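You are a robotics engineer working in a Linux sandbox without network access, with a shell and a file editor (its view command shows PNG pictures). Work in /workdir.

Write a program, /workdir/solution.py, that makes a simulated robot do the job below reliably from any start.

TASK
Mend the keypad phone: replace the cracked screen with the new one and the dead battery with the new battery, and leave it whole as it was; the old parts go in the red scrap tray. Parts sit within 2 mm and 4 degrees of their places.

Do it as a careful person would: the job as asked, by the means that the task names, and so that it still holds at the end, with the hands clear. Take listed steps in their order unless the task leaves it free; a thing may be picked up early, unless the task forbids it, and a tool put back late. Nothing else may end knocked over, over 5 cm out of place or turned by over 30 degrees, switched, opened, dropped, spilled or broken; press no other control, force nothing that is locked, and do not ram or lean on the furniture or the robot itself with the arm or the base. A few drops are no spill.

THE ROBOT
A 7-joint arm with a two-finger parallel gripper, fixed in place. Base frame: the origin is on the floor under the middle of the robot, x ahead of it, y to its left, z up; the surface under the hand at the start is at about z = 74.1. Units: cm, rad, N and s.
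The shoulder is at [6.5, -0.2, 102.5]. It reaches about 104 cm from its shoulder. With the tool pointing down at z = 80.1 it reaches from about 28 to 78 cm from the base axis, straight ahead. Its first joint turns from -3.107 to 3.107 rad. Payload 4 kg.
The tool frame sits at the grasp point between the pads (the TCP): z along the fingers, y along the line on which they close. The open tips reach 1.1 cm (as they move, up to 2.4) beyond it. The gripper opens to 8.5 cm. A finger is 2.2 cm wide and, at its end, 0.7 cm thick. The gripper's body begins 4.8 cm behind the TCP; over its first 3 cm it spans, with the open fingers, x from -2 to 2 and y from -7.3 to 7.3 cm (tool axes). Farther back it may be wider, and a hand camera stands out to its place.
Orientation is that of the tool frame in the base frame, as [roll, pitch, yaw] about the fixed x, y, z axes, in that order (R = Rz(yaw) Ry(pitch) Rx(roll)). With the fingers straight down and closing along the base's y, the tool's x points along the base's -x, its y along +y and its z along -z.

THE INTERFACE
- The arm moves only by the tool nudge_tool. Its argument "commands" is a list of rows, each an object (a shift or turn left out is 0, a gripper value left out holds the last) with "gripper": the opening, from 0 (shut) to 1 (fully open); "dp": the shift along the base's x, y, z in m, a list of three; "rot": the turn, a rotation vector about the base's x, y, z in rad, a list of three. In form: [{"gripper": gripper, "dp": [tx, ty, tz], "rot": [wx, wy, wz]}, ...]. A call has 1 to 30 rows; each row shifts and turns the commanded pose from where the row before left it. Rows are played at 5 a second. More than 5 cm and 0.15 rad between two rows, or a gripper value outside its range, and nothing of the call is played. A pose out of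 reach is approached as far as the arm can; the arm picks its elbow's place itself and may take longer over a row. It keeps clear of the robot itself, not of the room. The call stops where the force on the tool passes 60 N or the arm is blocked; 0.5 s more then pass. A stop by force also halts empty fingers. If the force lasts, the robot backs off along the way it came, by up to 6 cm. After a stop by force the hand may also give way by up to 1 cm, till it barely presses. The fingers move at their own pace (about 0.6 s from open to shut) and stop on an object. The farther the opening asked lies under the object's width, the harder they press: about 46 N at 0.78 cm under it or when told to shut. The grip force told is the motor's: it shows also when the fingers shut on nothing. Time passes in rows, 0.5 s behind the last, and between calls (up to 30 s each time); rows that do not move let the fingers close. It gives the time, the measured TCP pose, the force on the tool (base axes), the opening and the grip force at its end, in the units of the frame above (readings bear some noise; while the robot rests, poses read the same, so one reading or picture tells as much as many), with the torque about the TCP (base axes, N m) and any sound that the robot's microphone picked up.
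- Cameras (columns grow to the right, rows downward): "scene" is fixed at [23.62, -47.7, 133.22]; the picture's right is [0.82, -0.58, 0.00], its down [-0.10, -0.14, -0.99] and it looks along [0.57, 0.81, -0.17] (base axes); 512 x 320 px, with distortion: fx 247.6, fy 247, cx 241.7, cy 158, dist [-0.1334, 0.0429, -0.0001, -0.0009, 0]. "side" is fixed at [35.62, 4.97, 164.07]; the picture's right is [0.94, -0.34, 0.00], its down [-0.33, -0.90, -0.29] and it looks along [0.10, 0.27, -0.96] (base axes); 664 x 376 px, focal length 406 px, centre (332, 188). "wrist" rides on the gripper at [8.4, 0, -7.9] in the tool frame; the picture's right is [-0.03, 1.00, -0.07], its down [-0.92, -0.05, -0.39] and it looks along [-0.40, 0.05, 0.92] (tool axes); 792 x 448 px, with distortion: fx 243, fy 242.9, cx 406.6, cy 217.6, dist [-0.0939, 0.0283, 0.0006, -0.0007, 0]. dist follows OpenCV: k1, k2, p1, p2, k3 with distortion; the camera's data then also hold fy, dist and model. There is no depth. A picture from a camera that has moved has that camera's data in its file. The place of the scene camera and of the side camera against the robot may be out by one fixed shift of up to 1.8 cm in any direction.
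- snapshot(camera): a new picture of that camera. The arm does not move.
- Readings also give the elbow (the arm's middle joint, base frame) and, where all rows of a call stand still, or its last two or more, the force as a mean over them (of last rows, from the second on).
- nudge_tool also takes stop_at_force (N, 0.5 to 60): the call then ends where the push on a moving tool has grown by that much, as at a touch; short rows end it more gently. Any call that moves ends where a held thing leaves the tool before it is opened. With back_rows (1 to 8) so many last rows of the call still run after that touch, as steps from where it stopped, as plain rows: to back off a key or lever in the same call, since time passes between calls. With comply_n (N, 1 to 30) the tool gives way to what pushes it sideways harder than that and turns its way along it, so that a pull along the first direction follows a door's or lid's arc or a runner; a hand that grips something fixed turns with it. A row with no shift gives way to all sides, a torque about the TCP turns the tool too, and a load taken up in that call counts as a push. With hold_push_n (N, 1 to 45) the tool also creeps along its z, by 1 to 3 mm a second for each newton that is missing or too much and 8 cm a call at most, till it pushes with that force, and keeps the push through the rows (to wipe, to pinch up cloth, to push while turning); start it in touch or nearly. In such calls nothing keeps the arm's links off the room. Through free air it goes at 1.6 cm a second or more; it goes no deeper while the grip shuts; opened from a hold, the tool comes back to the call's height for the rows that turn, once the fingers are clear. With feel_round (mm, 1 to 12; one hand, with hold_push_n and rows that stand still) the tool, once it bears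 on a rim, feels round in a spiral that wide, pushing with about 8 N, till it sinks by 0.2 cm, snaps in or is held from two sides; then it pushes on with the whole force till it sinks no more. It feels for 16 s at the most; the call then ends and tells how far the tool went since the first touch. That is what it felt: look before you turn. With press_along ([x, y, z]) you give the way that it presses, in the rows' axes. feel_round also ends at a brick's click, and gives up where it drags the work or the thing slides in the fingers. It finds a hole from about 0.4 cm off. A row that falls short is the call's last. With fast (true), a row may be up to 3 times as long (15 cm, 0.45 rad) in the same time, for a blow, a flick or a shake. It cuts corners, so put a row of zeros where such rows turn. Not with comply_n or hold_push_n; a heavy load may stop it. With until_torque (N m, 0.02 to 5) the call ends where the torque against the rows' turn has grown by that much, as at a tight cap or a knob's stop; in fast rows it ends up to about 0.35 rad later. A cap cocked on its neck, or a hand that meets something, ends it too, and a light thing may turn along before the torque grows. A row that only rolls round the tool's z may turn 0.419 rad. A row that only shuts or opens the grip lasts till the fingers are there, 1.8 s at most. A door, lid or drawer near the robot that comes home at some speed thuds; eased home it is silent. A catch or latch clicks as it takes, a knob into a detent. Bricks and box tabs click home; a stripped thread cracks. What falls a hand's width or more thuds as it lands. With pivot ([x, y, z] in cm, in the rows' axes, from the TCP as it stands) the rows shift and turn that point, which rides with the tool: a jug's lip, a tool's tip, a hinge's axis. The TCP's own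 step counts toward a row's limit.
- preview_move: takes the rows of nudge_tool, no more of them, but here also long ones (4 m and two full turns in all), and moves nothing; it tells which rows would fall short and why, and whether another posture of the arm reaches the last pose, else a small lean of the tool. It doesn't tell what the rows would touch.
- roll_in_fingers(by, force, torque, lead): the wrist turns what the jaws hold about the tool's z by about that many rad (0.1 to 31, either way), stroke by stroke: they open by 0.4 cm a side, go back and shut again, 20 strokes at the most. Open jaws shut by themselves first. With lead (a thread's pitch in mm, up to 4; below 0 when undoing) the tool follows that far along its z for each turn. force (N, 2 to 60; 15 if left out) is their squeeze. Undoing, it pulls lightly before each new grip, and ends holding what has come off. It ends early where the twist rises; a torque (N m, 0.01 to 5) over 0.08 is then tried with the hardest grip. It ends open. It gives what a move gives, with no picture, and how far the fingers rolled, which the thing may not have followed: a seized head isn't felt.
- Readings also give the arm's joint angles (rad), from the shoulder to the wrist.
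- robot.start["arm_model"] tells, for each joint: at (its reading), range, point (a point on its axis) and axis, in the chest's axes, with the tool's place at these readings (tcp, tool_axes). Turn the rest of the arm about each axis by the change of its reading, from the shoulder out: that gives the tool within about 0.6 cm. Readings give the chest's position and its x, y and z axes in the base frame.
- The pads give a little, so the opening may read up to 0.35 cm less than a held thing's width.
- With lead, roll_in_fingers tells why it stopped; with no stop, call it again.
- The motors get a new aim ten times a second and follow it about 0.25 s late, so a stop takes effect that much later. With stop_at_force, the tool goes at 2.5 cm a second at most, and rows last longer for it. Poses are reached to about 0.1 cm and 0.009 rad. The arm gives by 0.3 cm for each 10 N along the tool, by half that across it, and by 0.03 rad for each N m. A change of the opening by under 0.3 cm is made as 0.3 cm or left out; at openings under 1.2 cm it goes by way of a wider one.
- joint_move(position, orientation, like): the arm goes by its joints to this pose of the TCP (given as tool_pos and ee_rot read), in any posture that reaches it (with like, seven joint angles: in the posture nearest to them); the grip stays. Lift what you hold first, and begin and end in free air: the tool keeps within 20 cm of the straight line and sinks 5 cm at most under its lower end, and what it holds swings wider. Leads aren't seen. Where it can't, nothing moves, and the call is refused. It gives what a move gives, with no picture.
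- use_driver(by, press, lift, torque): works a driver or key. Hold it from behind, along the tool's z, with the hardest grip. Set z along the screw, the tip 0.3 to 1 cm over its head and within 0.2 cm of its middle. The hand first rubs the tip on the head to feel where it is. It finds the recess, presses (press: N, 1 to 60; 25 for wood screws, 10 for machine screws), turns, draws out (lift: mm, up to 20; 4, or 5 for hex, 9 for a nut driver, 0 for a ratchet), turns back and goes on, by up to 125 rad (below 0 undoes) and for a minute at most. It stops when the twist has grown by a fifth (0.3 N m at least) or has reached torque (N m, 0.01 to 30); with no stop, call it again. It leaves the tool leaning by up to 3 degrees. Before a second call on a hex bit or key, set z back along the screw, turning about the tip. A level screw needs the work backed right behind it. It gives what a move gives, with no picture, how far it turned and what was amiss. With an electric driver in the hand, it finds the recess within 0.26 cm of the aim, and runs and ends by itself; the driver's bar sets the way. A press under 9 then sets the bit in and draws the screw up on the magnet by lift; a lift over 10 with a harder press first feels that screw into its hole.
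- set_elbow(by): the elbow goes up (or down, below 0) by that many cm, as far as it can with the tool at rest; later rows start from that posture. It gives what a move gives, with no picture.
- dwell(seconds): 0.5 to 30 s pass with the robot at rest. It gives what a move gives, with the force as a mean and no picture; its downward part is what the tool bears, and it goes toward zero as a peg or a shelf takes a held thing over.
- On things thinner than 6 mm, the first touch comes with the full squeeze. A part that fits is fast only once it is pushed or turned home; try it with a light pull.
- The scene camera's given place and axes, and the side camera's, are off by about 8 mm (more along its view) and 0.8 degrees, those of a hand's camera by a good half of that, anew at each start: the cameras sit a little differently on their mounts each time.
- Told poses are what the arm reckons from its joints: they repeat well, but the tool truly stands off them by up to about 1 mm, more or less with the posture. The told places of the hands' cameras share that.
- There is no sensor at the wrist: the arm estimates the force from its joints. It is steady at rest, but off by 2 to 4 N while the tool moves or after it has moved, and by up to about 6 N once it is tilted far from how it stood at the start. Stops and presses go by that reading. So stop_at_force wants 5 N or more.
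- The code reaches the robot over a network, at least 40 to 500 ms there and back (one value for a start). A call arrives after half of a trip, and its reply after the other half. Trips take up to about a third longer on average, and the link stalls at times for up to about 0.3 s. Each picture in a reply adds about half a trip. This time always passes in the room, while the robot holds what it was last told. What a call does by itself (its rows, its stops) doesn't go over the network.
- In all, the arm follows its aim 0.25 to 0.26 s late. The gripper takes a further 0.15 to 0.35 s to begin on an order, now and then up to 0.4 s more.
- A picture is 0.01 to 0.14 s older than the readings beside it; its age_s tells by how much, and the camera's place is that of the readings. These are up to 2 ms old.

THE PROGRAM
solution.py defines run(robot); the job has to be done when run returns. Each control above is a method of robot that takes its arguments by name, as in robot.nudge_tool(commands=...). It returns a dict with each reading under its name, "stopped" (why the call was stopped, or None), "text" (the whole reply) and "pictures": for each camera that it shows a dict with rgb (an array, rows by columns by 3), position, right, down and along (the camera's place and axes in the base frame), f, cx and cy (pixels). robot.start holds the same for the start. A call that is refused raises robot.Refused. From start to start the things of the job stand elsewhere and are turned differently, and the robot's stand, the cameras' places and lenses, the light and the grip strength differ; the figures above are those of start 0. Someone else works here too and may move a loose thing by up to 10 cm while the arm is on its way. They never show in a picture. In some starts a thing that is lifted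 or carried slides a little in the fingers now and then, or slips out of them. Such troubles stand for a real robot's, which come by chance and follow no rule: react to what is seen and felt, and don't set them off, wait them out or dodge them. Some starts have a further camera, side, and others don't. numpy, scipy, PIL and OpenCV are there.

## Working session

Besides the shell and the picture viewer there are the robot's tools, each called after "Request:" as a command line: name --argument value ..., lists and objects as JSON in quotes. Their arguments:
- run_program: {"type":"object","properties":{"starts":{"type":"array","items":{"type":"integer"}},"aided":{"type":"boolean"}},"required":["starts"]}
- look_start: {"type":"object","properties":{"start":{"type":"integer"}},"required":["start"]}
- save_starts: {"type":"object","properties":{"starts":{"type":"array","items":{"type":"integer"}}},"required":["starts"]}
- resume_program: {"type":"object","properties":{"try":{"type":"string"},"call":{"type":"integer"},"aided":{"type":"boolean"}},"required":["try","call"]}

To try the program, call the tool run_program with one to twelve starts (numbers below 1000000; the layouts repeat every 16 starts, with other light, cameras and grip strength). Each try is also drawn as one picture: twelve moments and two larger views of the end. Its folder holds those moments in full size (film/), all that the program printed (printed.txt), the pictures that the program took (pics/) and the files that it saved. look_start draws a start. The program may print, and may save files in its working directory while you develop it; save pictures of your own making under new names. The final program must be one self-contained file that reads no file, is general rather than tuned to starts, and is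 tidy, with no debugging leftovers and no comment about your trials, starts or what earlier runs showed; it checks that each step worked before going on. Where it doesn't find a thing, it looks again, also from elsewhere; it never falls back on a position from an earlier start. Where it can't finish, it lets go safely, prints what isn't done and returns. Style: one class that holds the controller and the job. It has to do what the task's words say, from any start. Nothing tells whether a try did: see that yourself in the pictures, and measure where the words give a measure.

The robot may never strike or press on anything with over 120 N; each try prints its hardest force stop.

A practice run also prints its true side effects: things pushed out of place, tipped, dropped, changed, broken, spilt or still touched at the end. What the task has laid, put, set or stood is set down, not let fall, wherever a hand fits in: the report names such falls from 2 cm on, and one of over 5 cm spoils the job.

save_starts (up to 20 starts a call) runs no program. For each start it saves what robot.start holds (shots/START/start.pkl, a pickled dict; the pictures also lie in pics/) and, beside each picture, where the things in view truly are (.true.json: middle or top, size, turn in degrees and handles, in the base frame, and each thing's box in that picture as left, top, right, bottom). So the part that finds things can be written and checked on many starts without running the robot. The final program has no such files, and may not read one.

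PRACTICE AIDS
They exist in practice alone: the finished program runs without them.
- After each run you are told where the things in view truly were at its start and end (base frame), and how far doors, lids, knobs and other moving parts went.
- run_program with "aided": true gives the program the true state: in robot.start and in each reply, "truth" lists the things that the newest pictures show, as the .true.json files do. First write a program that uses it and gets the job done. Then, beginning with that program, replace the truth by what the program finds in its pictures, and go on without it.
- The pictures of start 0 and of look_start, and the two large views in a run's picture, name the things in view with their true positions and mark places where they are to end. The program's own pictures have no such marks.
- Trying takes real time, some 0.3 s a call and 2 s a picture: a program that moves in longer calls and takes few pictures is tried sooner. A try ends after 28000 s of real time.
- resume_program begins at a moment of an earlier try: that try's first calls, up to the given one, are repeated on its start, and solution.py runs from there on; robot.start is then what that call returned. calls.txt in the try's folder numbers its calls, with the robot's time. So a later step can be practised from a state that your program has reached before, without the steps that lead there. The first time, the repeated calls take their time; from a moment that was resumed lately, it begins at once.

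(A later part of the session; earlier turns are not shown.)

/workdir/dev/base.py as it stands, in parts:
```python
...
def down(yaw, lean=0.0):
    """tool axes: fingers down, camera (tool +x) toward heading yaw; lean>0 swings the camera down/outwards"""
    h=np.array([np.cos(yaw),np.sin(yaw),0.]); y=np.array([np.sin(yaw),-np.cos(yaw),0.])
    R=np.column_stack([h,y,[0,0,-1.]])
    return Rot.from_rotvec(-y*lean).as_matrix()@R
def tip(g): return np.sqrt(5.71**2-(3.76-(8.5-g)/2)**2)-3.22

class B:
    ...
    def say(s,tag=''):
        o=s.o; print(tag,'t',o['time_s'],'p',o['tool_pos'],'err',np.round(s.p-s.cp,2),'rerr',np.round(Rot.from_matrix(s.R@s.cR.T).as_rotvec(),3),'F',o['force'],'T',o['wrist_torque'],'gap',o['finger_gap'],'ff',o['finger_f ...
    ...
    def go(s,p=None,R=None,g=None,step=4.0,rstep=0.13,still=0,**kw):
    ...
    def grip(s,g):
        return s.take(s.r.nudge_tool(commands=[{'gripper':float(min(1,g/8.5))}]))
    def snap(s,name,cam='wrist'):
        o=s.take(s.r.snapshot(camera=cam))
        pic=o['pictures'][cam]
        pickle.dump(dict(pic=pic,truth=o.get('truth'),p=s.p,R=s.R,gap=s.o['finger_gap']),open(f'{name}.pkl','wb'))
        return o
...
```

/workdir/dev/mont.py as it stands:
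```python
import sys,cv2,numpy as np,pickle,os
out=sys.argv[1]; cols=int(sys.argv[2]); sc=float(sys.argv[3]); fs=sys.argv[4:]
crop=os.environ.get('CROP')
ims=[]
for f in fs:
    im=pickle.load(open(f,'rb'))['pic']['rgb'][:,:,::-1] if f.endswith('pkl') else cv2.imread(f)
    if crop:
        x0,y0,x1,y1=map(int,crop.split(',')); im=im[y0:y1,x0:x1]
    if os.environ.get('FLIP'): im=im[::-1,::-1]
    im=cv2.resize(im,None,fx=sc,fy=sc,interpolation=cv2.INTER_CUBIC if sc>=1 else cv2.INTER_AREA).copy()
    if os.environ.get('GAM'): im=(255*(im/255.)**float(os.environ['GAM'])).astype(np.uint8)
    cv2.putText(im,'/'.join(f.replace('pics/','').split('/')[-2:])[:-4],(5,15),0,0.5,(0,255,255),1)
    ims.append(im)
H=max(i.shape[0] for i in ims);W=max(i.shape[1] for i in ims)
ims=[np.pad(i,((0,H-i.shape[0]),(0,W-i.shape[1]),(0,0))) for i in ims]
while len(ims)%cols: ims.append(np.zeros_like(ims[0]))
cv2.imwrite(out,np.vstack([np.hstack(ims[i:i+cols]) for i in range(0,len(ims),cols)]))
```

```bash
cd /workdir; R=runs/006_start17; grep -v "^{'name\|^chest\|^[efg][0-9]" $R/printed.txt | cut -c1-700 | sed 's/ T \[[^]]*\]//; s/ stop None//';  CROP=150,0,650,448 python3 dev/mont.py tmp/b.png 4 1 $R/s{0,1}.pkl $R/b{1,2,3,4,5,6}.pkl;  GAM=0.6 CROP=100,0,700,448 python3 dev/mont.py tmp/a.png 2 1.6 $R/{e0,f6,g6,g4}.pkl
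```

```text
SHORT ['out of reach, approached as far as the arm can: row 2 (row 2: joint 4 at its end (1 is at the shoulder); short by 1.4 cm and 0.052 rad)', "joints allow a turn about the tool's z of: [2.967, -2.967]", 'chest position: [0.01, 0.01, 102.47]', 'chest axes: [[1.0, 0.0, 0.0], [0.0, 1.0, 0.0], [0.0, 0.0, 1.0]]'] ['stopped', 'text', 'time_s', 'tool_pos', 'ee_rot', 'force', 'wrist_torque', 'finger_gap', 'finger_force', 'joint angles', 'elbow', 'out of reach, approached as far as the arm can', "joints allow a turn about the tool's z of", 'chest position', 'chest axes', 'truth', 'pictures']
 t 86.7 p [55.69, 50.89, 86.51] err [0. 0. 0.] rerr [0. 0. 0.] F [0.7, 2.6, -0.8] gap 8.53 ff 0.0 
 t 88.2 p [53.56, 49.24, 86.52] err [-0.04  0.04  0.12] rerr [0.008 0.003 0.   ] F [0.4, 1.6, -0.4] gap 5.04 ff 0.0 
small t 89.0 p [53.61, 49.25, 86.43] err [-0.01  0.04  0.03] rerr [ 0.006  0.003 -0.002] F [0.4, 1.8, -0.6] gap 5.04 ff 0.0 
small t 89.8 p [53.61, 49.25, 86.43] err [-0.02  0.02  0.03] rerr [ 0.006  0.003 -0.002] F [0.4, 1.8, -0.6] gap 5.04 ff 0.2 
small t 90.6 p [53.61, 49.25, 86.44] err [-0.04  0.01  0.04] rerr [ 0.006  0.003 -0.002] F [0.4, 1.8, -0.7] gap 5.04 ff 0.1 
small t 91.4 p [53.68, 49.21, 86.45] err [ 0.02 -0.04  0.05] rerr [0.006 0.003 0.   ] F [0.2, 1.6, -0.4] gap 5.04 ff 0.0 
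small t 92.2 p [53.72, 49.31, 86.44] err [0.04 0.04 0.04] rerr [0.006 0.003 0.   ] F [1.0, 0.6, -0.3] gap 5.04 ff 0.0 
small t 93.0 p [53.71, 49.3, 86.44] err [0.05 0.02 0.04] rerr [ 0.006  0.003 -0.002] F [1.0, 0.6, -0.2] gap 5.04 ff 0.1 
small t 93.8 p [53.71, 49.31, 86.45] err [0.06 0.01 0.05] rerr [0.006 0.003 0.   ] F [1.1, 0.7, -0.3] gap 5.04 ff 0.1 
small t 94.6 p [53.71, 49.31, 86.45] err [ 0.07 -0.    0.05] rerr [ 0.006  0.003 -0.002] F [1.1, 0.6, -0.3] gap 5.04 ff 0.0 
small t 95.4 p [53.62, 49.33, 86.43] err [-0.    0.    0.03] rerr [ 0.006  0.003 -0.002] F [1.0, 0.5, -0.1] gap 5.04 ff 0.1 
small t 96.2 p [53.63, 49.33, 86.43] err [ 0.02 -0.01  0.03] rerr [0.006 0.003 0.   ] F [1.0, 0.5, -0.2] gap 5.04 ff 0.1 
small t 97.0 p [53.63, 49.33, 86.42] err [ 0.02 -0.01  0.  ] rerr [0.006 0.003 0.   ] F [1.0, 0.5, -0.1] gap 5.04 ff 0.1 
small t 97.8 p [53.63, 49.32, 86.43] err [ 0.02 -0.02 -0.01] rerr [ 0.006  0.003 -0.002] F [1.0, 0.5, -0.1] gap 5.04 ff 0.1 
small t 98.6 p [53.63, 49.33, 86.43] err [ 0.02 -0.01 -0.03] rerr [ 0.006  0.003 -0.002] F [1.0, 0.4, -0.2] gap 5.04 ff 0.0 
small t 99.4 p [53.63, 49.32, 86.54] err [ 0.02 -0.02  0.06] rerr [0.006 0.003 0.   ] F [1.2, 0.4, -0.2] gap 5.04 ff 0.0 
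small t 100.2 p [53.63, 49.32, 86.54] err [ 0.02 -0.02  0.04] rerr [ 0.006  0.003 -0.002] F [1.1, 0.4, -0.3] gap 5.04 ff 0.0 
small t 101.0 p [53.63, 49.31, 86.53] err [ 0.04 -0.02  0.03] rerr [ 0.006  0.003 -0.002] F [1.1, 0.4, -0.2] gap 5.04 ff 0.1 
small t 101.8 p [53.62, 49.32, 86.54] err [0.04 0.01 0.04] rerr [0.006 0.003 0.   ] F [1.1, 0.4, -0.2] gap 5.04 ff 0.1 
small t 102.6 p [53.62, 49.32, 86.53] err [0.06 0.02 0.03] rerr [0.006 0.003 0.   ] F [1.1, 0.5, -0.2] gap 5.04 ff 0.0 
small t 103.4 p [53.62, 49.32, 86.54] err [0.07 0.03 0.04] rerr [ 0.006  0.003 -0.002] F [1.2, 0.5, -0.2] gap 5.04 ff 0.1 
small t 104.2 p [53.53, 49.37, 86.51] err [-0.    0.09  0.01] rerr [ 0.006  0.003 -0.002] F [0.7, -0.1, -0.2] gap 5.04 ff 0.1 
small t 105.0 p [53.53, 49.38, 86.55] err [-0.02  0.12  0.05] rerr [0.006 0.003 0.   ] F [0.7, 0.0, -0.3] gap 5.04 ff 0.1 
small t 105.8 p [53.58, 49.25, 86.55] err [0.02 0.   0.05] rerr [ 0.006  0.003 -0.002] F [0.6, 0.1, -0.3] gap 5.04 ff 0.1 
small t 106.6 p [53.58, 49.25, 86.54] err [0.01 0.02 0.04] rerr [ 0.006  0.003 -0.002] F [0.6, 0.1, -0.4] gap 5.04 ff 0.0 
small t 107.4 p [53.58, 49.25, 86.54] err [-0.01  0.03  0.04] rerr [ 0.006  0.003 -0.002] F [0.5, 0.1, -0.3] gap 5.04 ff 0.1 
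small t 108.2 p [53.57, 49.25, 86.54] err [-0.03  0.05  0.04] rerr [ 0.006  0.003 -0.002] F [0.5, 0.1, -0.4] gap 5.04 ff 0.0 
small t 109.0 p [53.58, 49.25, 86.54] err [-0.02  0.05  0.06] rerr [ 0.006  0.003 -0.002] F [0.6, 0.1, -0.4] gap 5.04 ff 0.0 
small t 109.8 p [53.58, 49.25, 86.54] err [-0.02  0.05  0.08] rerr [ 0.006  0.003 -0.002] F [0.6, 0.1, -0.3] gap 5.04 ff 0.0 
small t 110.5 p [53.57, 49.23, 86.44] err [-0.03  0.03  0.  ] rerr [ 0.006  0.003 -0.002] F [0.7, 0.2, -0.2] gap 5.04 ff 0.1 
small t 111.3 p [53.57, 49.23, 86.45] err [-0.03  0.03  0.03] rerr [ 0.006  0.003 -0.002] F [0.7, 0.2, -0.2] gap 5.04 ff 0.1 
small t 112.1 p [53.57, 49.23, 86.45] err [-0.03  0.03  0.05] rerr [ 0.006  0.003 -0.002] F [0.6, 0.1, -0.2] gap 5.04 ff 0.1 
down t 114.5 p [55.28, 50.64, 80.95] err [-0.02  0.04  0.01] rerr [0.008 0.004 0.   ] F [1.7, 0.6, -0.1] gap 5.04 ff 0.0 
grip t 115.8 p [55.29, 50.62, 80.95] err [-0.01  0.02  0.01] rerr [0.006 0.003 0.   ] F [1.7, 0.7, -0.1] gap 3.96 ff 14.2 
pull t 116.6 p [55.29, 50.61, 81.18] err [-0.01  0.01  0.04] rerr [ 0.006  0.003 -0.002] F [1.8, 0.9, -1.9] gap 3.96 ff 13.9 
pull t 117.4 p [55.28, 50.61, 81.37] err [-0.02  0.01  0.03] rerr [ 0.006  0.003 -0.002] F [1.6, 0.7, -2.0] gap 3.96 ff 14.2 
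pull t 118.2 p [55.28, 50.63, 81.59] err [-0.02  0.03  0.05] rerr [ 0.006  0.003 -0.002] F [1.4, 0.9, -1.6] gap 3.96 ff 14.3 
pull t 119.0 p [55.28, 50.64, 81.8] err [-0.02  0.04  0.06] rerr [0.006 0.003 0.   ] F [1.6, 0.8, -1.9] gap 3.96 ff 14.2 
set t 124.5 p [36.79, 60.26, 76.98] err [ 0.06 -0.    0.09] rerr [0.004 0.001 0.001] F [1.3, 1.6, 0.1] gap 3.96 ff 14.8 
 t 125.7 p [36.78, 60.26, 76.88] err [ 0.05 -0.   -0.01] rerr [0.006 0.002 0.001] F [1.6, 2.5, -1.2] gap 5.0 ff 0.0 
SHORT ['out of reach, approached as far as the arm can: row 3 (row 3: joint 4 at its end (1 is at the shoulder); short by 0.3 cm and 0.122 rad)', "joints allow a turn about the tool's z of: [3.316, -2.793]", 'chest position: [0.01, 0.01, 102.47]', 'chest axes: [[1.0, 0.0, 0.0], [0.0, 1.0, 0.0], [0.0, 0.0, 1.0]]'] ['stopped', 'text', 'time_s', 'tool_pos', 'ee_rot', 'force', 'wrist_torque', 'finger_gap', 'finger_force', 'joint angles', 'elbow', 'out of reach, approached as far as the arm can', "joints allow a turn about the tool's z of", 'chest position', 'chest axes', 'truth', 'pictures']
SHORT ['out of reach, approached as far as the arm can: row 1 (row 1: joint 4 at its end (1 is at the shoulder); short by 0.3 cm and 0.105 rad)', "joints allow a turn about the tool's z of: [3.316, -2.793]", 'chest position: [0.01, 0.01, 102.47]', 'chest axes: [[1.0, 0.0, 0.0], [0.0, 1.0, 0.0], [0.0, 0.0, 1.0]]'] ['stopped', 'text', 'time_s', 'tool_pos', 'ee_rot', 'force', 'wrist_torque', 'finger_gap', 'finger_force', 'joint angles', 'elbow', 'out of reach, approached as far as the arm can', "joints allow a turn about the tool's z of", 'chest position', 'chest axes', 'truth', 'pictures']
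down t 160.5 p [53.67, 49.3, 80.07] err [ 0.07  0.1  -0.09] rerr [ 0.003 -0.001  0.005] F [1.5, 0.5, -0.5] gap 5.8 ff 0.0 
grip t 161.9 p [53.78, 49.29, 80.17] err [0.18 0.09 0.01] rerr [ 0.004 -0.003  0.005] F [1.0, 1.4, -0.1] gap 4.76 ff 15.0 
pull t 163.0 p [53.77, 49.24, 80.26] err [ 0.17  0.04 -0.1 ] rerr [ 0.002 -0.003  0.005] F [1.3, 0.8, -1.9] gap 4.76 ff 14.2 
pull t 163.8 p [53.79, 49.25, 80.56] err [ 0.19  0.05 -0.  ] rerr [ 0.004 -0.003  0.005] F [1.0, 0.2, -2.6] gap 4.76 ff 14.5 
pull t 164.6 p [53.79, 49.26, 80.76] err [ 0.19  0.06 -0.  ] rerr [ 0.004 -0.003  0.005] F [1.1, 0.1, -3.1] gap 4.76 ff 14.1 
pull t 165.3 p [53.8, 49.28, 80.97] err [0.2  0.08 0.01] rerr [ 0.004 -0.003  0.005] F [1.3, 0.2, -3.1] gap 4.76 ff 14.4 
pull t 166.1 p [53.79, 49.27, 81.15] err [ 0.19  0.07 -0.01] rerr [ 0.004 -0.003  0.005] F [0.9, 0.4, -2.6] gap 4.76 ff 15.0 
pull t 166.9 p [53.81, 49.28, 81.36] err [ 0.21  0.08 -0.  ] rerr [ 0.004 -0.003  0.005] F [1.3, -0.3, -2.3] gap 4.76 ff 14.2 
SHORT ['out of reach, approached as far as the arm can: row 5 (row 5: joint 4 at its end (1 is at the shoulder); short by 0.8 cm and 0.0 rad)', "joints allow a turn about the tool's z of: [3.142, -2.967]", 'chest position: [0.01, 0.01, 102.47]', 'chest axes: [[1.0, 0.0, 0.0], [0.0, 1.0, 0.0], [0.0, 0.0, 1.0]]'] ['stopped', 'text', 'time_s', 'tool_pos', 'ee_rot', 'force', 'wrist_torque', 'finger_gap', 'finger_force', 'joint angles', 'elbow', 'out of reach, approached as far as the arm can', "joints allow a turn about the tool's z of", 'chest position', 'chest axes', 'truth', 'pictures']
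SHORT ['out of reach, approached as far as the arm can: row 3 (row 3: joint 4 at its end (1 is at the shoulder); short by 1.4 cm and 0.0 rad)', "joints allow a turn about the tool's z of: [3.142, -2.967]", 'chest position: [0.01, 0.01, 102.47]', 'chest axes: [[1.0, 0.0, 0.0], [0.0, 1.0, 0.0], [0.0, 0.0, 1.0]]'] ['stopped', 'text', 'time_s', 'tool_pos', 'ee_rot', 'force', 'wrist_torque', 'finger_gap', 'finger_force', 'joint angles', 'elbow', 'out of reach, approached as far as the arm can', "joints allow a turn about the tool's z of", 'chest position', 'chest axes', 'truth', 'pictures']
 t 172.2 p [63.63, 45.59, 80.99] err [0. 0. 0.] rerr [0. 0. 0.] F [1.3, 0.8, -2.9] gap 4.76 ff 13.9 
set t 173.4 p [63.54, 45.63, 80.63] err [-0.09  0.04  0.04] rerr [-0.001  0.002  0.002] F [0.0, 0.3, -3.0] gap 4.76 ff 15.1 
 t 174.7 p [63.57, 45.6, 80.68] err [-0.06  0.01  0.09] rerr [-0.001  0.002  0.   ] F [-0.2, 0.3, -2.8] gap 5.88 ff 0.1 
SHORT ['out of reach, approached as far as the arm can: row 1 (row 1: joint 4 at its end (1 is at the shoulder); short by 1.0 cm and 0.0 rad)', "joints allow a turn about the tool's z of: [3.142, -2.967]", 'chest position: [0.01, 0.01, 102.47]', 'chest axes: [[1.0, 0.0, 0.0], [0.0, 1.0, 0.0], [0.0, 0.0, 1.0]]'] ['stopped', 'text', 'time_s', 'tool_pos', 'ee_rot', 'force', 'wrist_torque', 'finger_gap', 'finger_force', 'joint angles', 'elbow', 'out of reach, approached as far as the arm can', "joints allow a turn about the tool's z of", 'chest position', 'chest axes', 'truth', 'pictures']
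SHORT ['out of reach, approached as far as the arm can: row 4 (row 4: joint 4 at its end (1 is at the shoulder); short by 0.6 cm and 0.052 rad)', "joints allow a turn about the tool's z of: [4.363, -1.571]", 'chest position: [0.01, 0.01, 102.47]', 'chest axes: [[1.0, 0.0, 0.0], [0.0, 1.0, 0.0], [0.0, 0.0, 1.0]]'] ['stopped', 'text', 'time_s', 'tool_pos', 'ee_rot', 'force', 'wrist_torque', 'finger_gap', 'finger_force', 'joint angles', 'elbow', 'out of reach, approached as far as the arm can', "joints allow a turn about the tool's z of", 'chest position', 'chest axes', 'truth', 'pictures']
down t 214.2 p [53.19, 48.73, 79.91] err [ 0.09  0.13 -0.13] rerr [ 0.006 -0.001  0.001] F [1.2, 0.7, 1.0] gap 4.64 ff 0.0 
grip t 216.0 p [53.13, 48.66, 79.9] err [ 0.03  0.06 -0.14] rerr [0.007 0.001 0.001] F [0.6, 2.2, 0.6] gap 3.56 ff 14.1 
pull t 217.6 p [53.19, 48.72, 80.17] err [ 0.09  0.12 -0.07] rerr [ 0.006 -0.001  0.001] F [1.7, 0.1, 0.1] gap 3.56 ff 14.2 
pull t 218.4 p [53.24, 48.66, 80.39] err [ 0.14  0.06 -0.05] rerr [ 0.006 -0.001  0.001] F [2.2, 0.0, -0.5] gap 3.56 ff 14.4 
pull t 219.2 p [53.23, 48.67, 80.57] err [ 0.13  0.07 -0.07] rerr [ 0.004 -0.002  0.001] F [1.7, -0.3, -1.0] gap 3.56 ff 14.8 
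pull t 220.0 p [53.24, 48.65, 80.8] err [ 0.14  0.05 -0.04] rerr [ 0.004 -0.003  0.001] F [1.7, -0.5, -1.5] gap 3.56 ff 14.1 
pull t 220.8 p [53.2, 48.67, 80.98] err [ 0.1   0.07 -0.06] rerr [ 0.004 -0.002  0.001] F [2.2, -0.3, -1.7] gap 3.56 ff 14.5 
pull t 221.6 p [53.23, 48.66, 81.17] err [ 0.13  0.06 -0.07] rerr [ 0.004 -0.002  0.001] F [1.7, -0.1, -2.1] gap 3.56 ff 14.5 
set t 226.4 p [40.77, 55.87, 77.31] err [0.1  0.13 0.27] rerr [0.    0.    0.001] F [1.6, -0.4, 3.4] gap 3.56 ff 14.4 
 t 228.0 p [40.75, 55.84, 77.31] err [0.08 0.1  0.27] rerr [0.001 0.001 0.001] F [1.9, -0.1, -1.1] gap 4.48 ff 0.0 
SHORT ['out of reach, approached as far as the arm can: row 4 (row 4: joint 4 at its end (1 is at the shoulder); short by 0.6 cm and 0.052 rad)', "joints allow a turn about the tool's z of: [4.363, -1.745]", 'chest position: [0.01, 0.01, 102.47]', 'chest axes: [[1.0, 0.0, 0.0], [0.0, 1.0, 0.0], [0.0, 0.0, 1.0]]'] ['stopped', 'text', 'time_s', 'tool_pos', 'ee_rot', 'force', 'wrist_torque', 'finger_gap', 'finger_force', 'joint angles', 'elbow', 'out of reach, approached as far as the arm can', "joints allow a turn about the tool's z of", 'chest position', 'chest axes', 'truth', 'pictures']
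```

View /workdir/tmp/b.png

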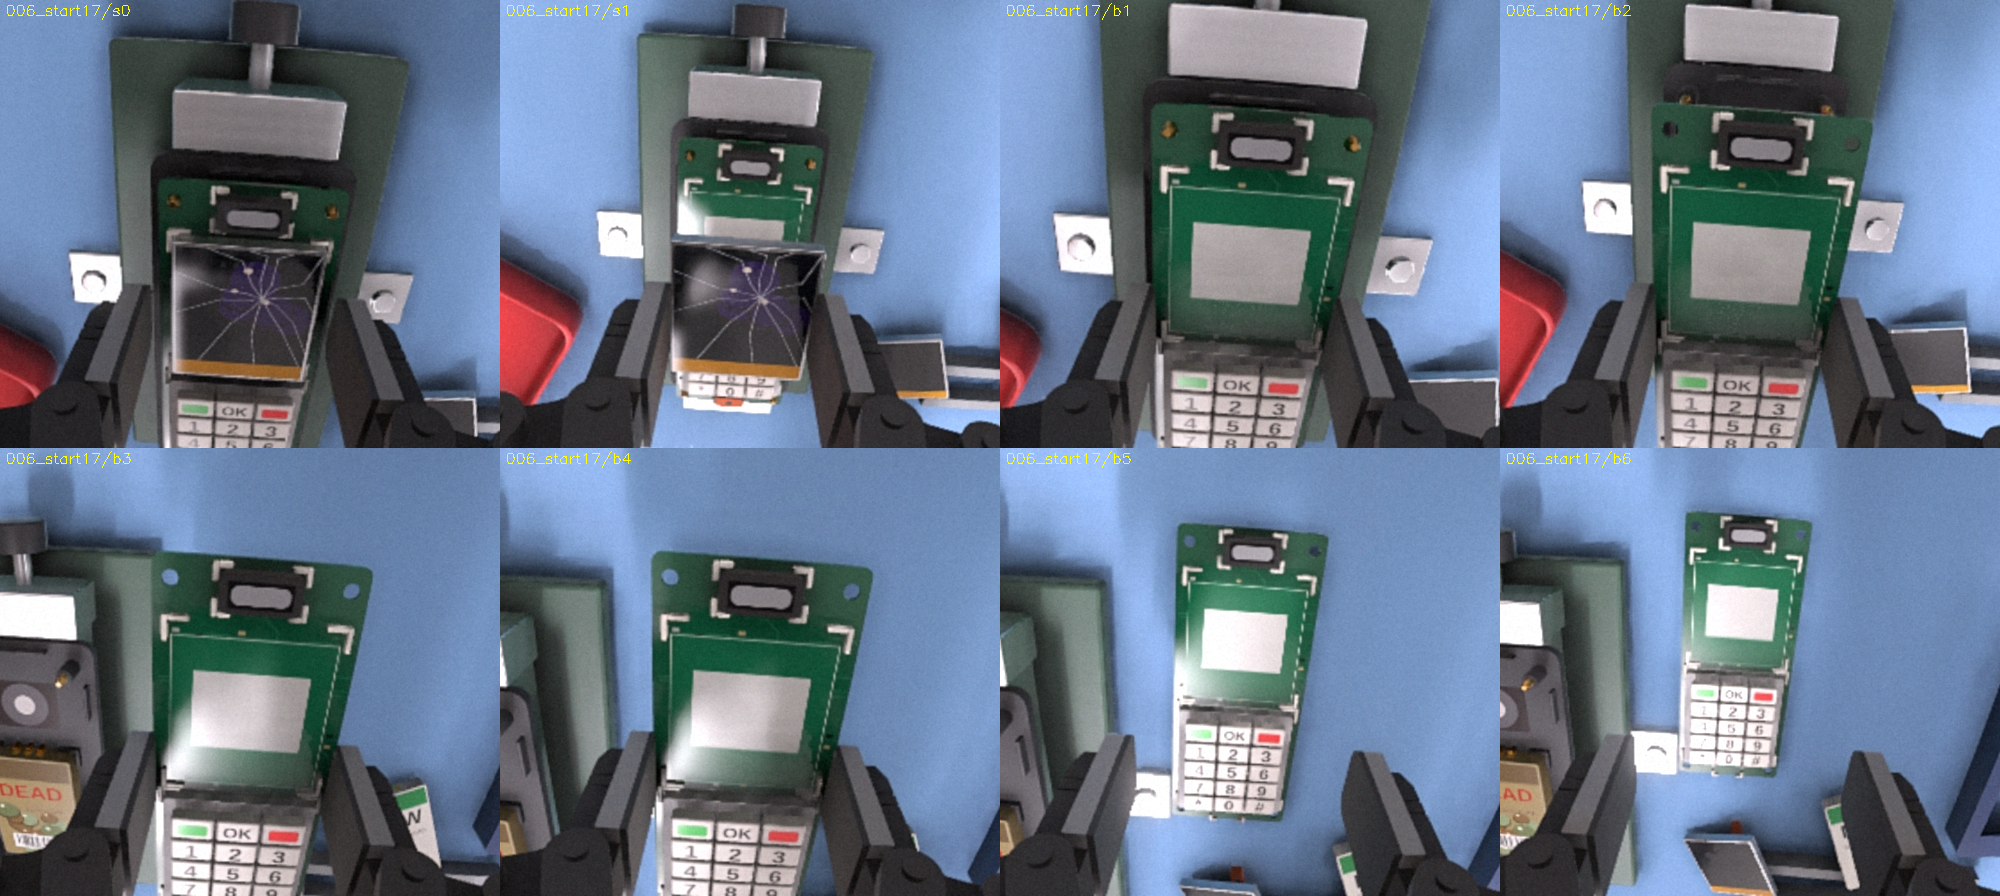

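View /workdir/tmp/a.png

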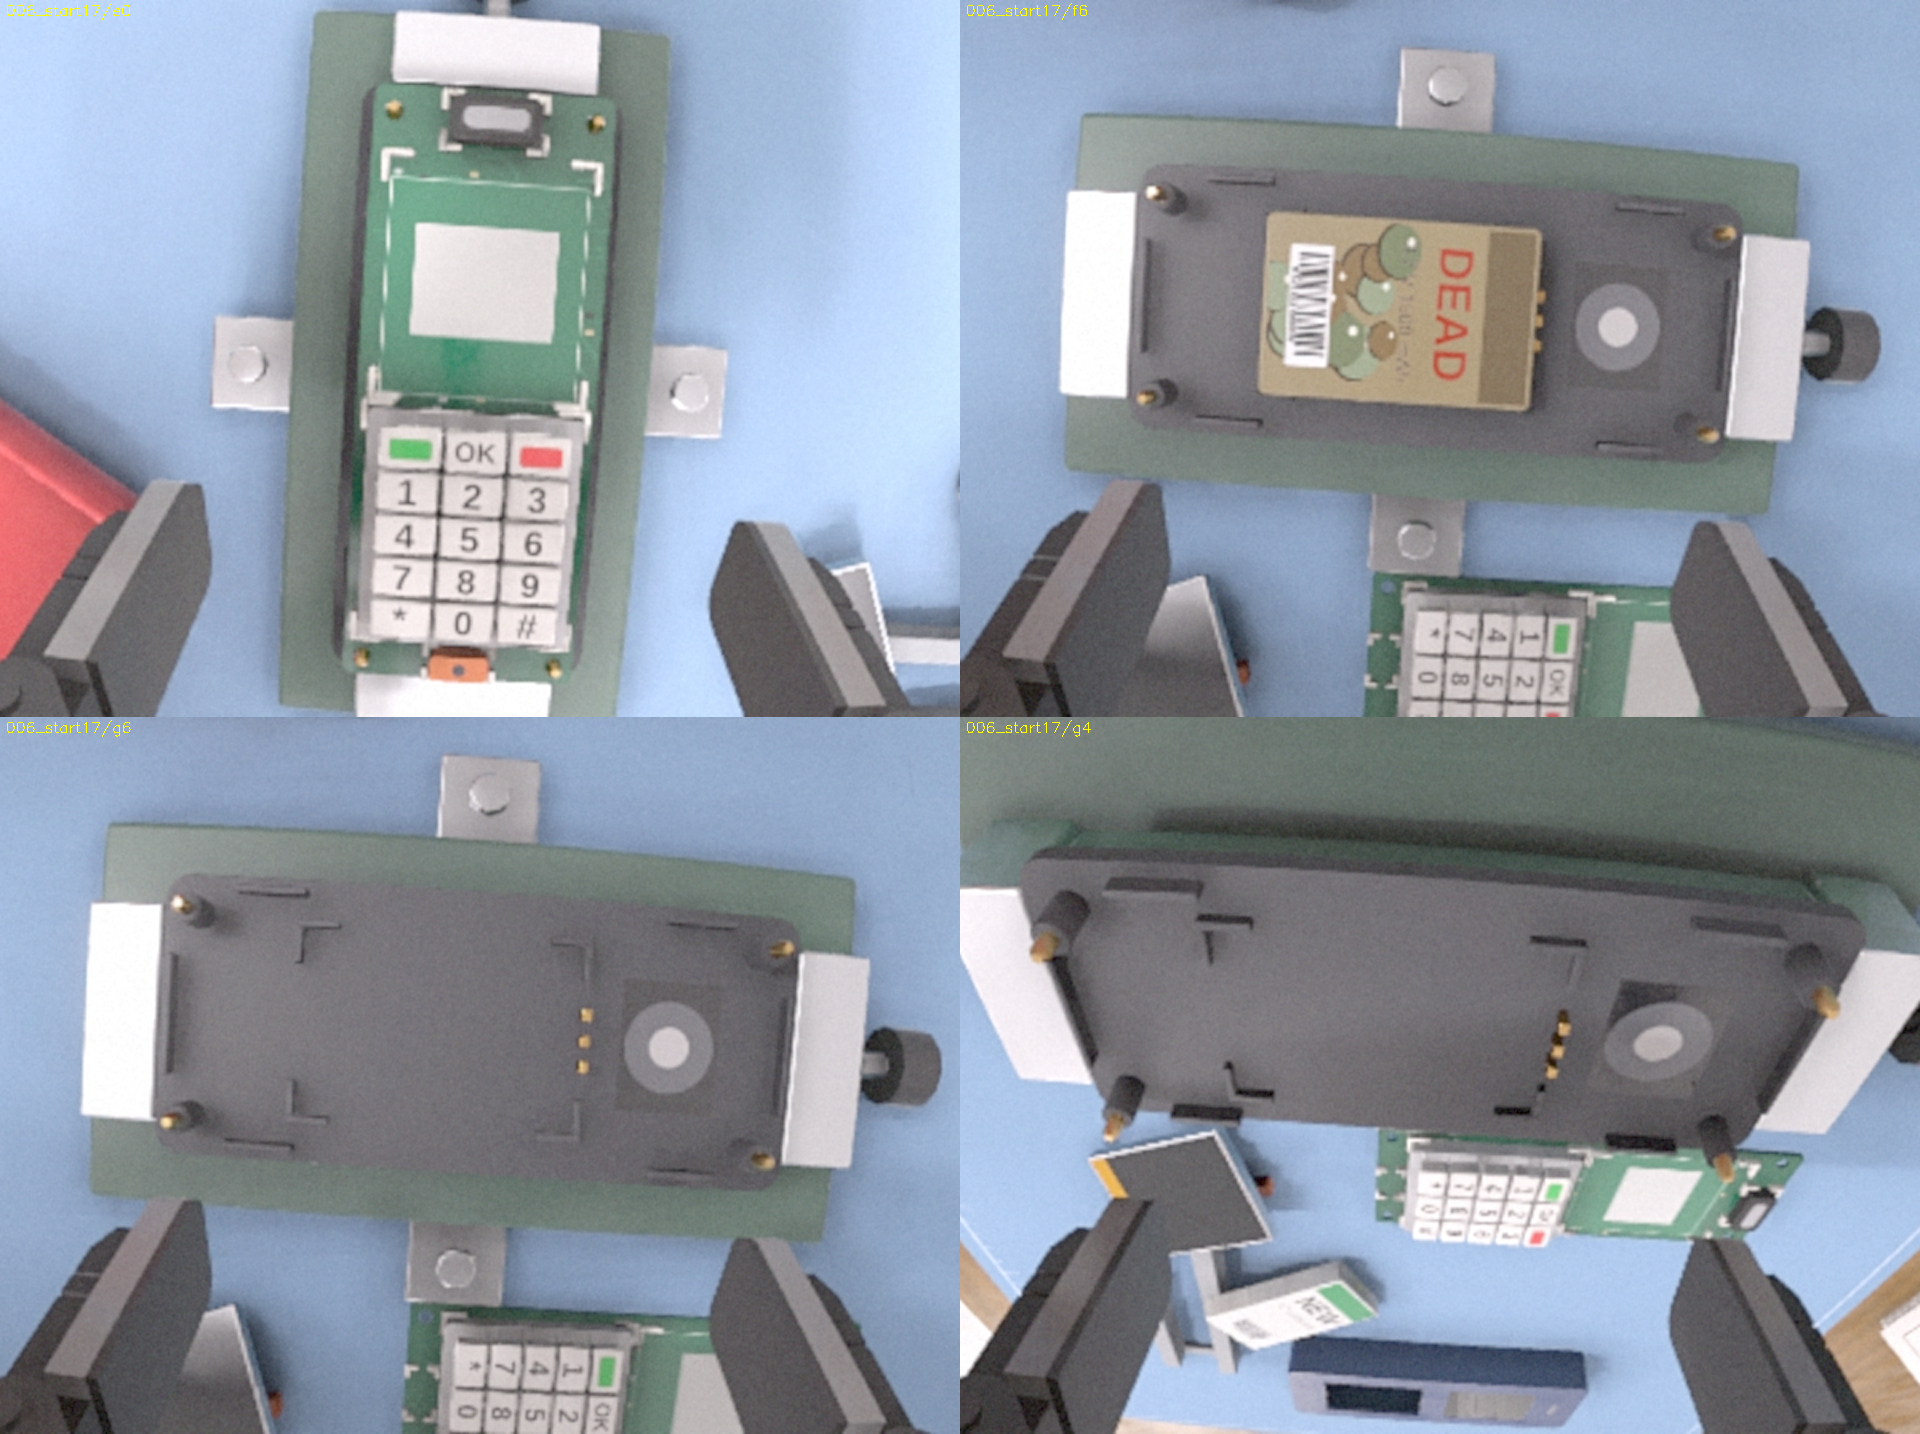

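```bash
cd /workdir; cat >> dev/base.py <<'EOF'
    def exact(s,p,R,tol=0.025):
        for i in range(8):
            s.go(p,R)
            e=s.p-p; w=Rot.from_matrix(s.R@R.T).as_rotvec()
            if np.linalg.norm(e[:2])<tol and np.linalg.norm(w)<0.005: break
            s.cp=s.cp+0.6*e; s.cR=Rot.from_rotvec(0.5*w).as_matrix()@s.cR
        return i
    def capture(s,tag,h,l,ds,up=0.5):
        P0=s.p.copy(); R0=s.R.copy()
        for a,c in ds:
            s.go(s.cp+Z*up,step=0.3)
            n=s.exact(P0+h*a+l*c+Z*up,R0); e0=s.p-P0; F0=np.array(s.o['force'])
            s.go(s.cp-Z*(up+0.12),step=0.1); e=s.p-P0; F=np.array(s.o['force'])-F0
            print(tag,(a,c),n,'before %.2f %.2f after %.2f %.2f z %.2f'%(e0@h,e0@l,e@h,e@l,e[2]),'F %.1f %.1f %.1f'%(F@h,F@l,F[2]),np.round(Rot.from_matrix(s.R@R0.T).as_rotvec(),3),s.o['finger_gap'],s.o.get('heard',''))
        s.go(s.cp+Z*up,step=0.3); s.exact(P0+Z*up,R0); s.snap(tag+'_end'); s.go(s.cp-Z*(up+0.1),step=0.1); print('final',s.p-P0)
EOF
cat dev/base.py > solution.py; cat >> solution.py <<'EOF'
def run(robot):
    b=B(robot)
    C=np.array([53.6,49.2,78.4]); yaw=np.radians(-49+90)
    h=np.array([np.cos(yaw),np.sin(yaw),0]); l=np.array([-h[1],h[0],0])
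    R=down(yaw); z0=74.15
    ds=[(0,0),(.04,0),(-.04,0),(0,.04),(0,-.04),(.08,0),(-.08,0),(0,.08),(0,-.08),(.12,0),(-.12,0),(0,.12),(0,-.12),(0,.17),(0,-.17),(.17,0),(-.17,0),(0,0)]
    b.go(C+Z*8,R,g=5); b.say()
    S=np.array([55.3,50.6,0])
    b.exact(S+Z*(78.65+tip(4)+1),R); b.go(b.cp-Z,step=0.5); b.say('down')
    b.grip(3.3); b.say('grip'); b.snap('s0')
    b.capture('screen',h,l,ds)
    b.grip(5.8); b.go(b.cp+Z*2); b.snap('s1')
    b.exact(np.array([C[0],C[1],78.0+tip(4.8)+1.6]),R); b.go(b.cp-Z*1.6,step=0.5); b.say('down')
    b.grip(4.1); b.say('grip'); b.snap('b1')
    b.capture('board',h,l,ds,up=0.7)
    b.grip(5.8); b.go(b.cp+Z*3); b.snap('b2')
    for t in b.truth.values(): print(t['name'],t.get('centre'),t.get('yaw'),t.get('tilt'))
EOF
```

```text
(no output)
```

Request:
resume_program --try "005_start17" --call 58 --aided true

```text
start 17: the program ran to its end; ended at 376 s after 276 calls; force stops 0; side effects: none; picture: runs/007_start17/film.png
truly, at the start (base frame, cm): new battery middle [61.7, 34.1, 75.1], turned -26.0 degrees; new screen middle [55.0, 37.4, 75.0], turned -25.0 degrees; keypad middle [51.6, 47.4, 79.0], turned -49.0 degrees; front cover middle [53.6, 49.2, 78.4], turned -49.0 degrees; cracked screen middle [55.3, 50.6, 78.8], turned -49.0 degrees; scrap tray top [38.7, 58.0, 74.5], turned -78.0 degrees
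truly, at the end (base frame, cm): new battery middle [61.7, 34.1, 75.1], turned -26.0 degrees; new screen middle [55.0, 37.4, 75.0], turned -25.0 degrees; main board middle [53.6, 49.2, 78.6], turned -49.0 degrees; keypad middle [51.5, 47.4, 79.0], turned -48.0 degrees; earpiece middle [57.6, 52.7, 78.8], turned -48.0 degrees; microphone middle [49.4, 45.5, 78.8], turned -49.0 degrees; front cover middle [70.9, 32.4, 75.0], turned -49.0 degrees; cracked screen middle [55.2, 50.6, 78.8], turned -49.0 degrees; scrap tray top [38.7, 58.0, 74.5], turned -78.0 degrees; red scrap tray middle [38.7, 58.0, 75.4], turned -78.0 degrees; spares rest middle [59.1, 30.5, 74.7], turned -52.0 degrees; parts rest middle [51.7, 71.3, 74.6], turned -24.0 degrees; leaflet middle [76.1, 70.5, 86.7], turned -55.0 degrees
7] err [-0.07 -0.01 -0.  ] rerr [-0.003 -0.002 -0.001] F [4.7, 0.2, -1.2] T [-0.2, 0.65, 0.12] gap 4.76 ff 43.7 stop None 
board (0, 0) 7 before -0.01 -0.06 after 0.01 -0.05 z 0.01 F -0.8 -0.3 3.3 [0. 0. 0.] 4.76 
board (0.04, 0) 0 before 0.05 -0.00 after 0.07 -0.01 z 0.31 F -2.7 -0.5 6.3 [0. 0. 0.] 4.76 
board (-0.04, 0) 7 before -0.04 -0.00 after 0.02 -0.02 z 0.01 F -0.1 -0.4 1.3 [-0.004 -0.003 -0.   ] 4.76 
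board (0, 0.04) 7 before -0.06 0.02 after 0.02 -0.03 z 0.01 F -0.0 -0.6 2.8 [ 0.     0.    -0.004] 4.76 
board (0, -0.04) 0 before 0.02 -0.04 after 0.05 -0.02 z 0.00 F -0.7 -1.4 4.9 [-0.    -0.     0.005] 4.76 
board (0.08, 0) 1 before 0.08 -0.00 after 0.08 -0.00 z -0.01 F 1.3 0.9 3.4 [0.001 0.001 0.003] 4.76 
board (-0.08, 0) 7 before -0.06 0.00 after -0.01 -0.07 z 0.00 F 2.2 -0.8 2.8 [-0.    -0.004 -0.   ] 4.76 
board (0, 0.08) 2 before -0.01 0.10 after 0.01 0.00 z -0.01 F 0.2 -2.2 2.2 [-0.002 -0.006  0.003] 4.76 
board (0, -0.08) 7 before 0.00 -0.13 after -0.01 -0.07 z 0.01 F -0.9 0.6 2.7 [-0.005 -0.002  0.001] 4.76 
board (0.12, 0) 1 before 0.11 -0.01 after 0.08 0.01 z 0.32 F -2.7 -0.3 6.5 [ 0.001 -0.002  0.004] 4.76 
board (-0.12, 0) 1 before -0.11 0.01 after -0.02 -0.07 z -0.02 F 2.1 1.0 3.1 [ 0.003 -0.004  0.003] 4.76 
board (0, 0.12) 7 before -0.01 0.18 after 0.02 0.16 z 0.43 F -0.5 -0.3 6.6 [ 0.002 -0.004  0.007] 4.76 
board (0, -0.12) 7 before -0.01 -0.09 after 0.01 -0.08 z -0.01 F 0.1 1.1 3.5 [ 0.003 -0.     0.003] 4.76 
board (0, 0.17) 7 before -0.02 0.13 after 0.01 0.13 z 0.41 F -1.8 -0.2 7.9 [-0.002 -0.001 -0.002] 4.76 
board (0, -0.17) 7 before -0.11 -0.16 after -0.01 -0.09 z -0.01 F 0.3 2.9 3.0 [ 0.004 -0.002  0.005] 4.76 
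board (0.17, 0) 3 before 0.15 -0.01 after 0.11 -0.02 z 0.34 F -4.1 -0.5 7.5 [ 0.003 -0.     0.001] 4.76 
board (-0.17, 0) 0 before -0.17 -0.01 after -0.13 0.02 z 0.42 F -2.3 -1.3 7.4 [-0.004 -0.006 -0.002] 4.76 
board (0, 0) 0 before -0.01 0.02 after 0.02 -0.04 z 0.00 F -0.6 -0.2 3.5 [ 0.001 -0.002 -0.   ] 4.76 
final [ 0.05  0.01 -0.03]
new battery [61.7, 34.1, 75.1] -26.0 11
new screen [55.0, 37.4, 75.0] -25.0 19
main board [53.6, 49.2, 78.6] -49.0 0
keypad [51.5, 47.4, 79.0] -48.0 0
earpiece [57.6, 52.7, 78.8] -48.0 0
microphone [49.4, 45.5, 78.8] -49.0 0
front cover [70.9, 32.4, 75.0] -49.0 0
cracked screen [55.2, 50.6, 78.8] -49.0 0
scrap tray None -78.0 None
red scrap tray [38.7, 58.0, 75.4] -78.0 0
spares rest [59.1, 30.5, 74.7] -52.0 0
parts rest [51.7, 71.3, 74.6] -24.0 0
leaflet [76.1, 70.5, 86.7] -55.0 0
```

```bash
cd /workdir; R=runs/007_start17; head -46 $R/printed.txt | cut -c1-200; CROP=250,50,550,400 python3 dev/mont.py tmp/b.png 4 1.6 $R/{s0,screen_end,b1,board_end}.pkl
```

```text
 t 86.2 p [53.54, 49.18, 86.36] err [-0.06 -0.02 -0.04] rerr [-0.003  0.    -0.004] F [1.4, 1.7, -0.5] T [-0.41, 0.29, 0.15] gap 5.04 ff 0.0 stop None 
down t 90.7 p [55.33, 50.62, 80.92] err [ 0.03  0.02 -0.02] rerr [-0.003  0.    -0.004] F [0.9, 2.5, 1.5] T [-0.47, 0.2, 0.02] gap 5.04 ff 0.0 stop None 
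grip t 92.1 p [55.33, 50.61, 80.9] err [ 0.03  0.01 -0.04] rerr [-0.003  0.    -0.004] F [1.0, 2.4, 1.5] T [-0.48, 0.23, 0.05] gap 3.96 ff 51.7 stop None 
screen (0, 0) 0 before 0.01 0.01 after 0.03 0.02 z -0.01 F -0.3 -0.4 3.8 [ 0.002 -0.001 -0.   ] 3.96 
screen (0.04, 0) 0 before 0.03 0.02 after 0.05 0.04 z 0.08 F -1.2 -0.2 4.3 [ 0.002 -0.001  0.002] 3.96 
screen (-0.04, 0) 0 before -0.05 0.02 after 0.01 0.01 z 0.00 F -0.6 -0.9 3.5 [ 0.002 -0.001 -0.   ] 3.96 
screen (0, 0.04) 4 before 0.02 0.04 after 0.03 0.04 z -0.02 F -0.5 0.3 3.6 [ 0.002 -0.001 -0.   ] 3.96 
screen (0, -0.04) 7 before 0.01 -0.10 after 0.05 -0.04 z 0.08 F -0.6 0.2 3.3 [ 0.001 -0.002  0.002] 3.96 
screen (0.08, 0) 7 before 0.16 -0.05 after 0.17 -0.02 z 0.20 F -0.3 -0.8 4.8 [ 0.004 -0.003  0.   ] 3.96 
screen (-0.08, 0) 0 before -0.09 0.01 after -0.07 -0.02 z 0.01 F -0.4 0.0 3.8 [ 0.003 -0.    -0.   ] 3.96 
screen (0, 0.08) 4 before 0.01 0.06 after 0.03 0.04 z 0.08 F -0.7 -0.0 3.2 [ 0.003 -0.     0.002] 3.96 
screen (0, -0.08) 0 before -0.01 -0.10 after 0.00 -0.06 z 0.08 F -1.1 -0.6 2.7 [ 0.001 -0.002  0.   ] 3.96 
screen (0.12, 0) 3 before 0.11 0.01 after 0.11 0.00 z 0.14 F -2.3 -0.7 4.7 [ 0.005 -0.001  0.001] 3.96 
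screen (-0.12, 0) 2 before -0.13 0.02 after -0.06 -0.02 z 0.01 F 0.4 0.9 4.2 [ 0.003 -0.     0.002] 3.96 
screen (0, 0.12) 1 before 0.01 0.10 after 0.01 0.09 z 0.08 F -1.7 -0.4 3.8 [0.002 0.001 0.002] 3.96 
screen (0, -0.12) 0 before -0.01 -0.14 after 0.03 -0.06 z 0.10 F -2.7 0.5 4.0 [ 0.003 -0.     0.002] 3.96 
screen (0, 0.17) 6 before 0.02 0.16 after 0.09 0.23 z 0.21 F 0.8 0.3 3.5 [-0.001  0.001  0.002] 3.96 
screen (0, -0.17) 7 before -0.07 -0.17 after -0.02 -0.19 z 0.17 F -0.6 -0.2 5.1 [-0.    -0.003  0.002] 3.96 
screen (0.17, 0) 7 before 0.15 0.04 after 0.11 -0.03 z 0.14 F -1.3 0.2 3.3 [0.009 0.    0.002] 3.96 
screen (-0.17, 0) 7 before -0.14 0.02 after -0.10 0.01 z 0.07 F 1.3 -0.6 4.2 [-0.002 -0.002  0.   ] 3.96 
screen (0, 0) 1 before 0.02 -0.01 after 0.02 -0.01 z 0.05 F -1.8 -0.7 2.6 [ 0.007  0.    -0.   ] 3.96 
final [ 0.   -0.03  0.01]
down t 227.2 p [53.54, 49.22, 80.16] err [-0.1   0.03 -0.01] rerr [-0.001 -0.001  0.001] F [4.1, 0.7, -1.3] T [-0.27, 0.73, 0.09] gap 5.84 ff 0.2 stop None 
grip t 228.6 p [53.57, 49.18, 80.17] err [-0.07 -0.01 -0.  ] rerr [-0.003 -0.002 -0.001] F [4.7, 0.2, -1.2] T [-0.2, 0.65, 0.12] gap 4.76 ff 43.7 stop None 
board (0, 0) 7 before -0.01 -0.06 after 0.01 -0.05 z 0.01 F -0.8 -0.3 3.3 [0. 0. 0.] 4.76 
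board (0.04, 0) 0 before 0.05 -0.00 after 0.07 -0.01 z 0.31 F -2.7 -0.5 6.3 [0. 0. 0.] 4.76 
board (-0.04, 0) 7 before -0.04 -0.00 after 0.02 -0.02 z 0.01 F -0.1 -0.4 1.3 [-0.004 -0.003 -0.   ] 4.76 
board (0, 0.04) 7 before -0.06 0.02 after 0.02 -0.03 z 0.01 F -0.0 -0.6 2.8 [ 0.     0.    -0.004] 4.76 
board (0, -0.04) 0 before 0.02 -0.04 after 0.05 -0.02 z 0.00 F -0.7 -1.4 4.9 [-0.    -0.     0.005] 4.76 
board (0.08, 0) 1 before 0.08 -0.00 after 0.08 -0.00 z -0.01 F 1.3 0.9 3.4 [0.001 0.001 0.003] 4.76 
board (-0.08, 0) 7 before -0.06 0.00 after -0.01 -0.07 z 0.00 F 2.2 -0.8 2.8 [-0.    -0.004 -0.   ] 4.76 
board (0, 0.08) 2 before -0.01 0.10 after 0.01 0.00 z -0.01 F 0.2 -2.2 2.2 [-0.002 -0.006  0.003] 4.76 
board (0, -0.08) 7 before 0.00 -0.13 after -0.01 -0.07 z 0.01 F -0.9 0.6 2.7 [-0.005 -0.002  0.001] 4.76 
board (0.12, 0) 1 before 0.11 -0.01 after 0.08 0.01 z 0.32 F -2.7 -0.3 6.5 [ 0.001 -0.002  0.004] 4.76 
board (-0.12, 0) 1 before -0.11 0.01 after -0.02 -0.07 z -0.02 F 2.1 1.0 3.1 [ 0.003 -0.004  0.003] 4.76 
board (0, 0.12) 7 before -0.01 0.18 after 0.02 0.16 z 0.43 F -0.5 -0.3 6.6 [ 0.002 -0.004  0.007] 4.76 
board (0, -0.12) 7 before -0.01 -0.09 after 0.01 -0.08 z -0.01 F 0.1 1.1 3.5 [ 0.003 -0.     0.003] 4.76 
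board (0, 0.17) 7 before -0.02 0.13 after 0.01 0.13 z 0.41 F -1.8 -0.2 7.9 [-0.002 -0.001 -0.002] 4.76 
board (0, -0.17) 7 before -0.11 -0.16 after -0.01 -0.09 z -0.01 F 0.3 2.9 3.0 [ 0.004 -0.002  0.005] 4.76 
board (0.17, 0) 3 before 0.15 -0.01 after 0.11 -0.02 z 0.34 F -4.1 -0.5 7.5 [ 0.003 -0.     0.001] 4.76 
board (-0.17, 0) 0 before -0.17 -0.01 after -0.13 0.02 z 0.42 F -2.3 -1.3 7.4 [-0.004 -0.006 -0.002] 4.76 
board (0, 0) 0 before -0.01 0.02 after 0.02 -0.04 z 0.00 F -0.6 -0.2 3.5 [ 0.001 -0.002 -0.   ] 4.76 
final [ 0.05  0.01 -0.03]
new battery [61.7, 34.1, 75.1] -26.0 11
new screen [55.0, 37.4, 75.0] -25.0 19
main board [53.6, 49.2, 78.6] -49.0 0
```

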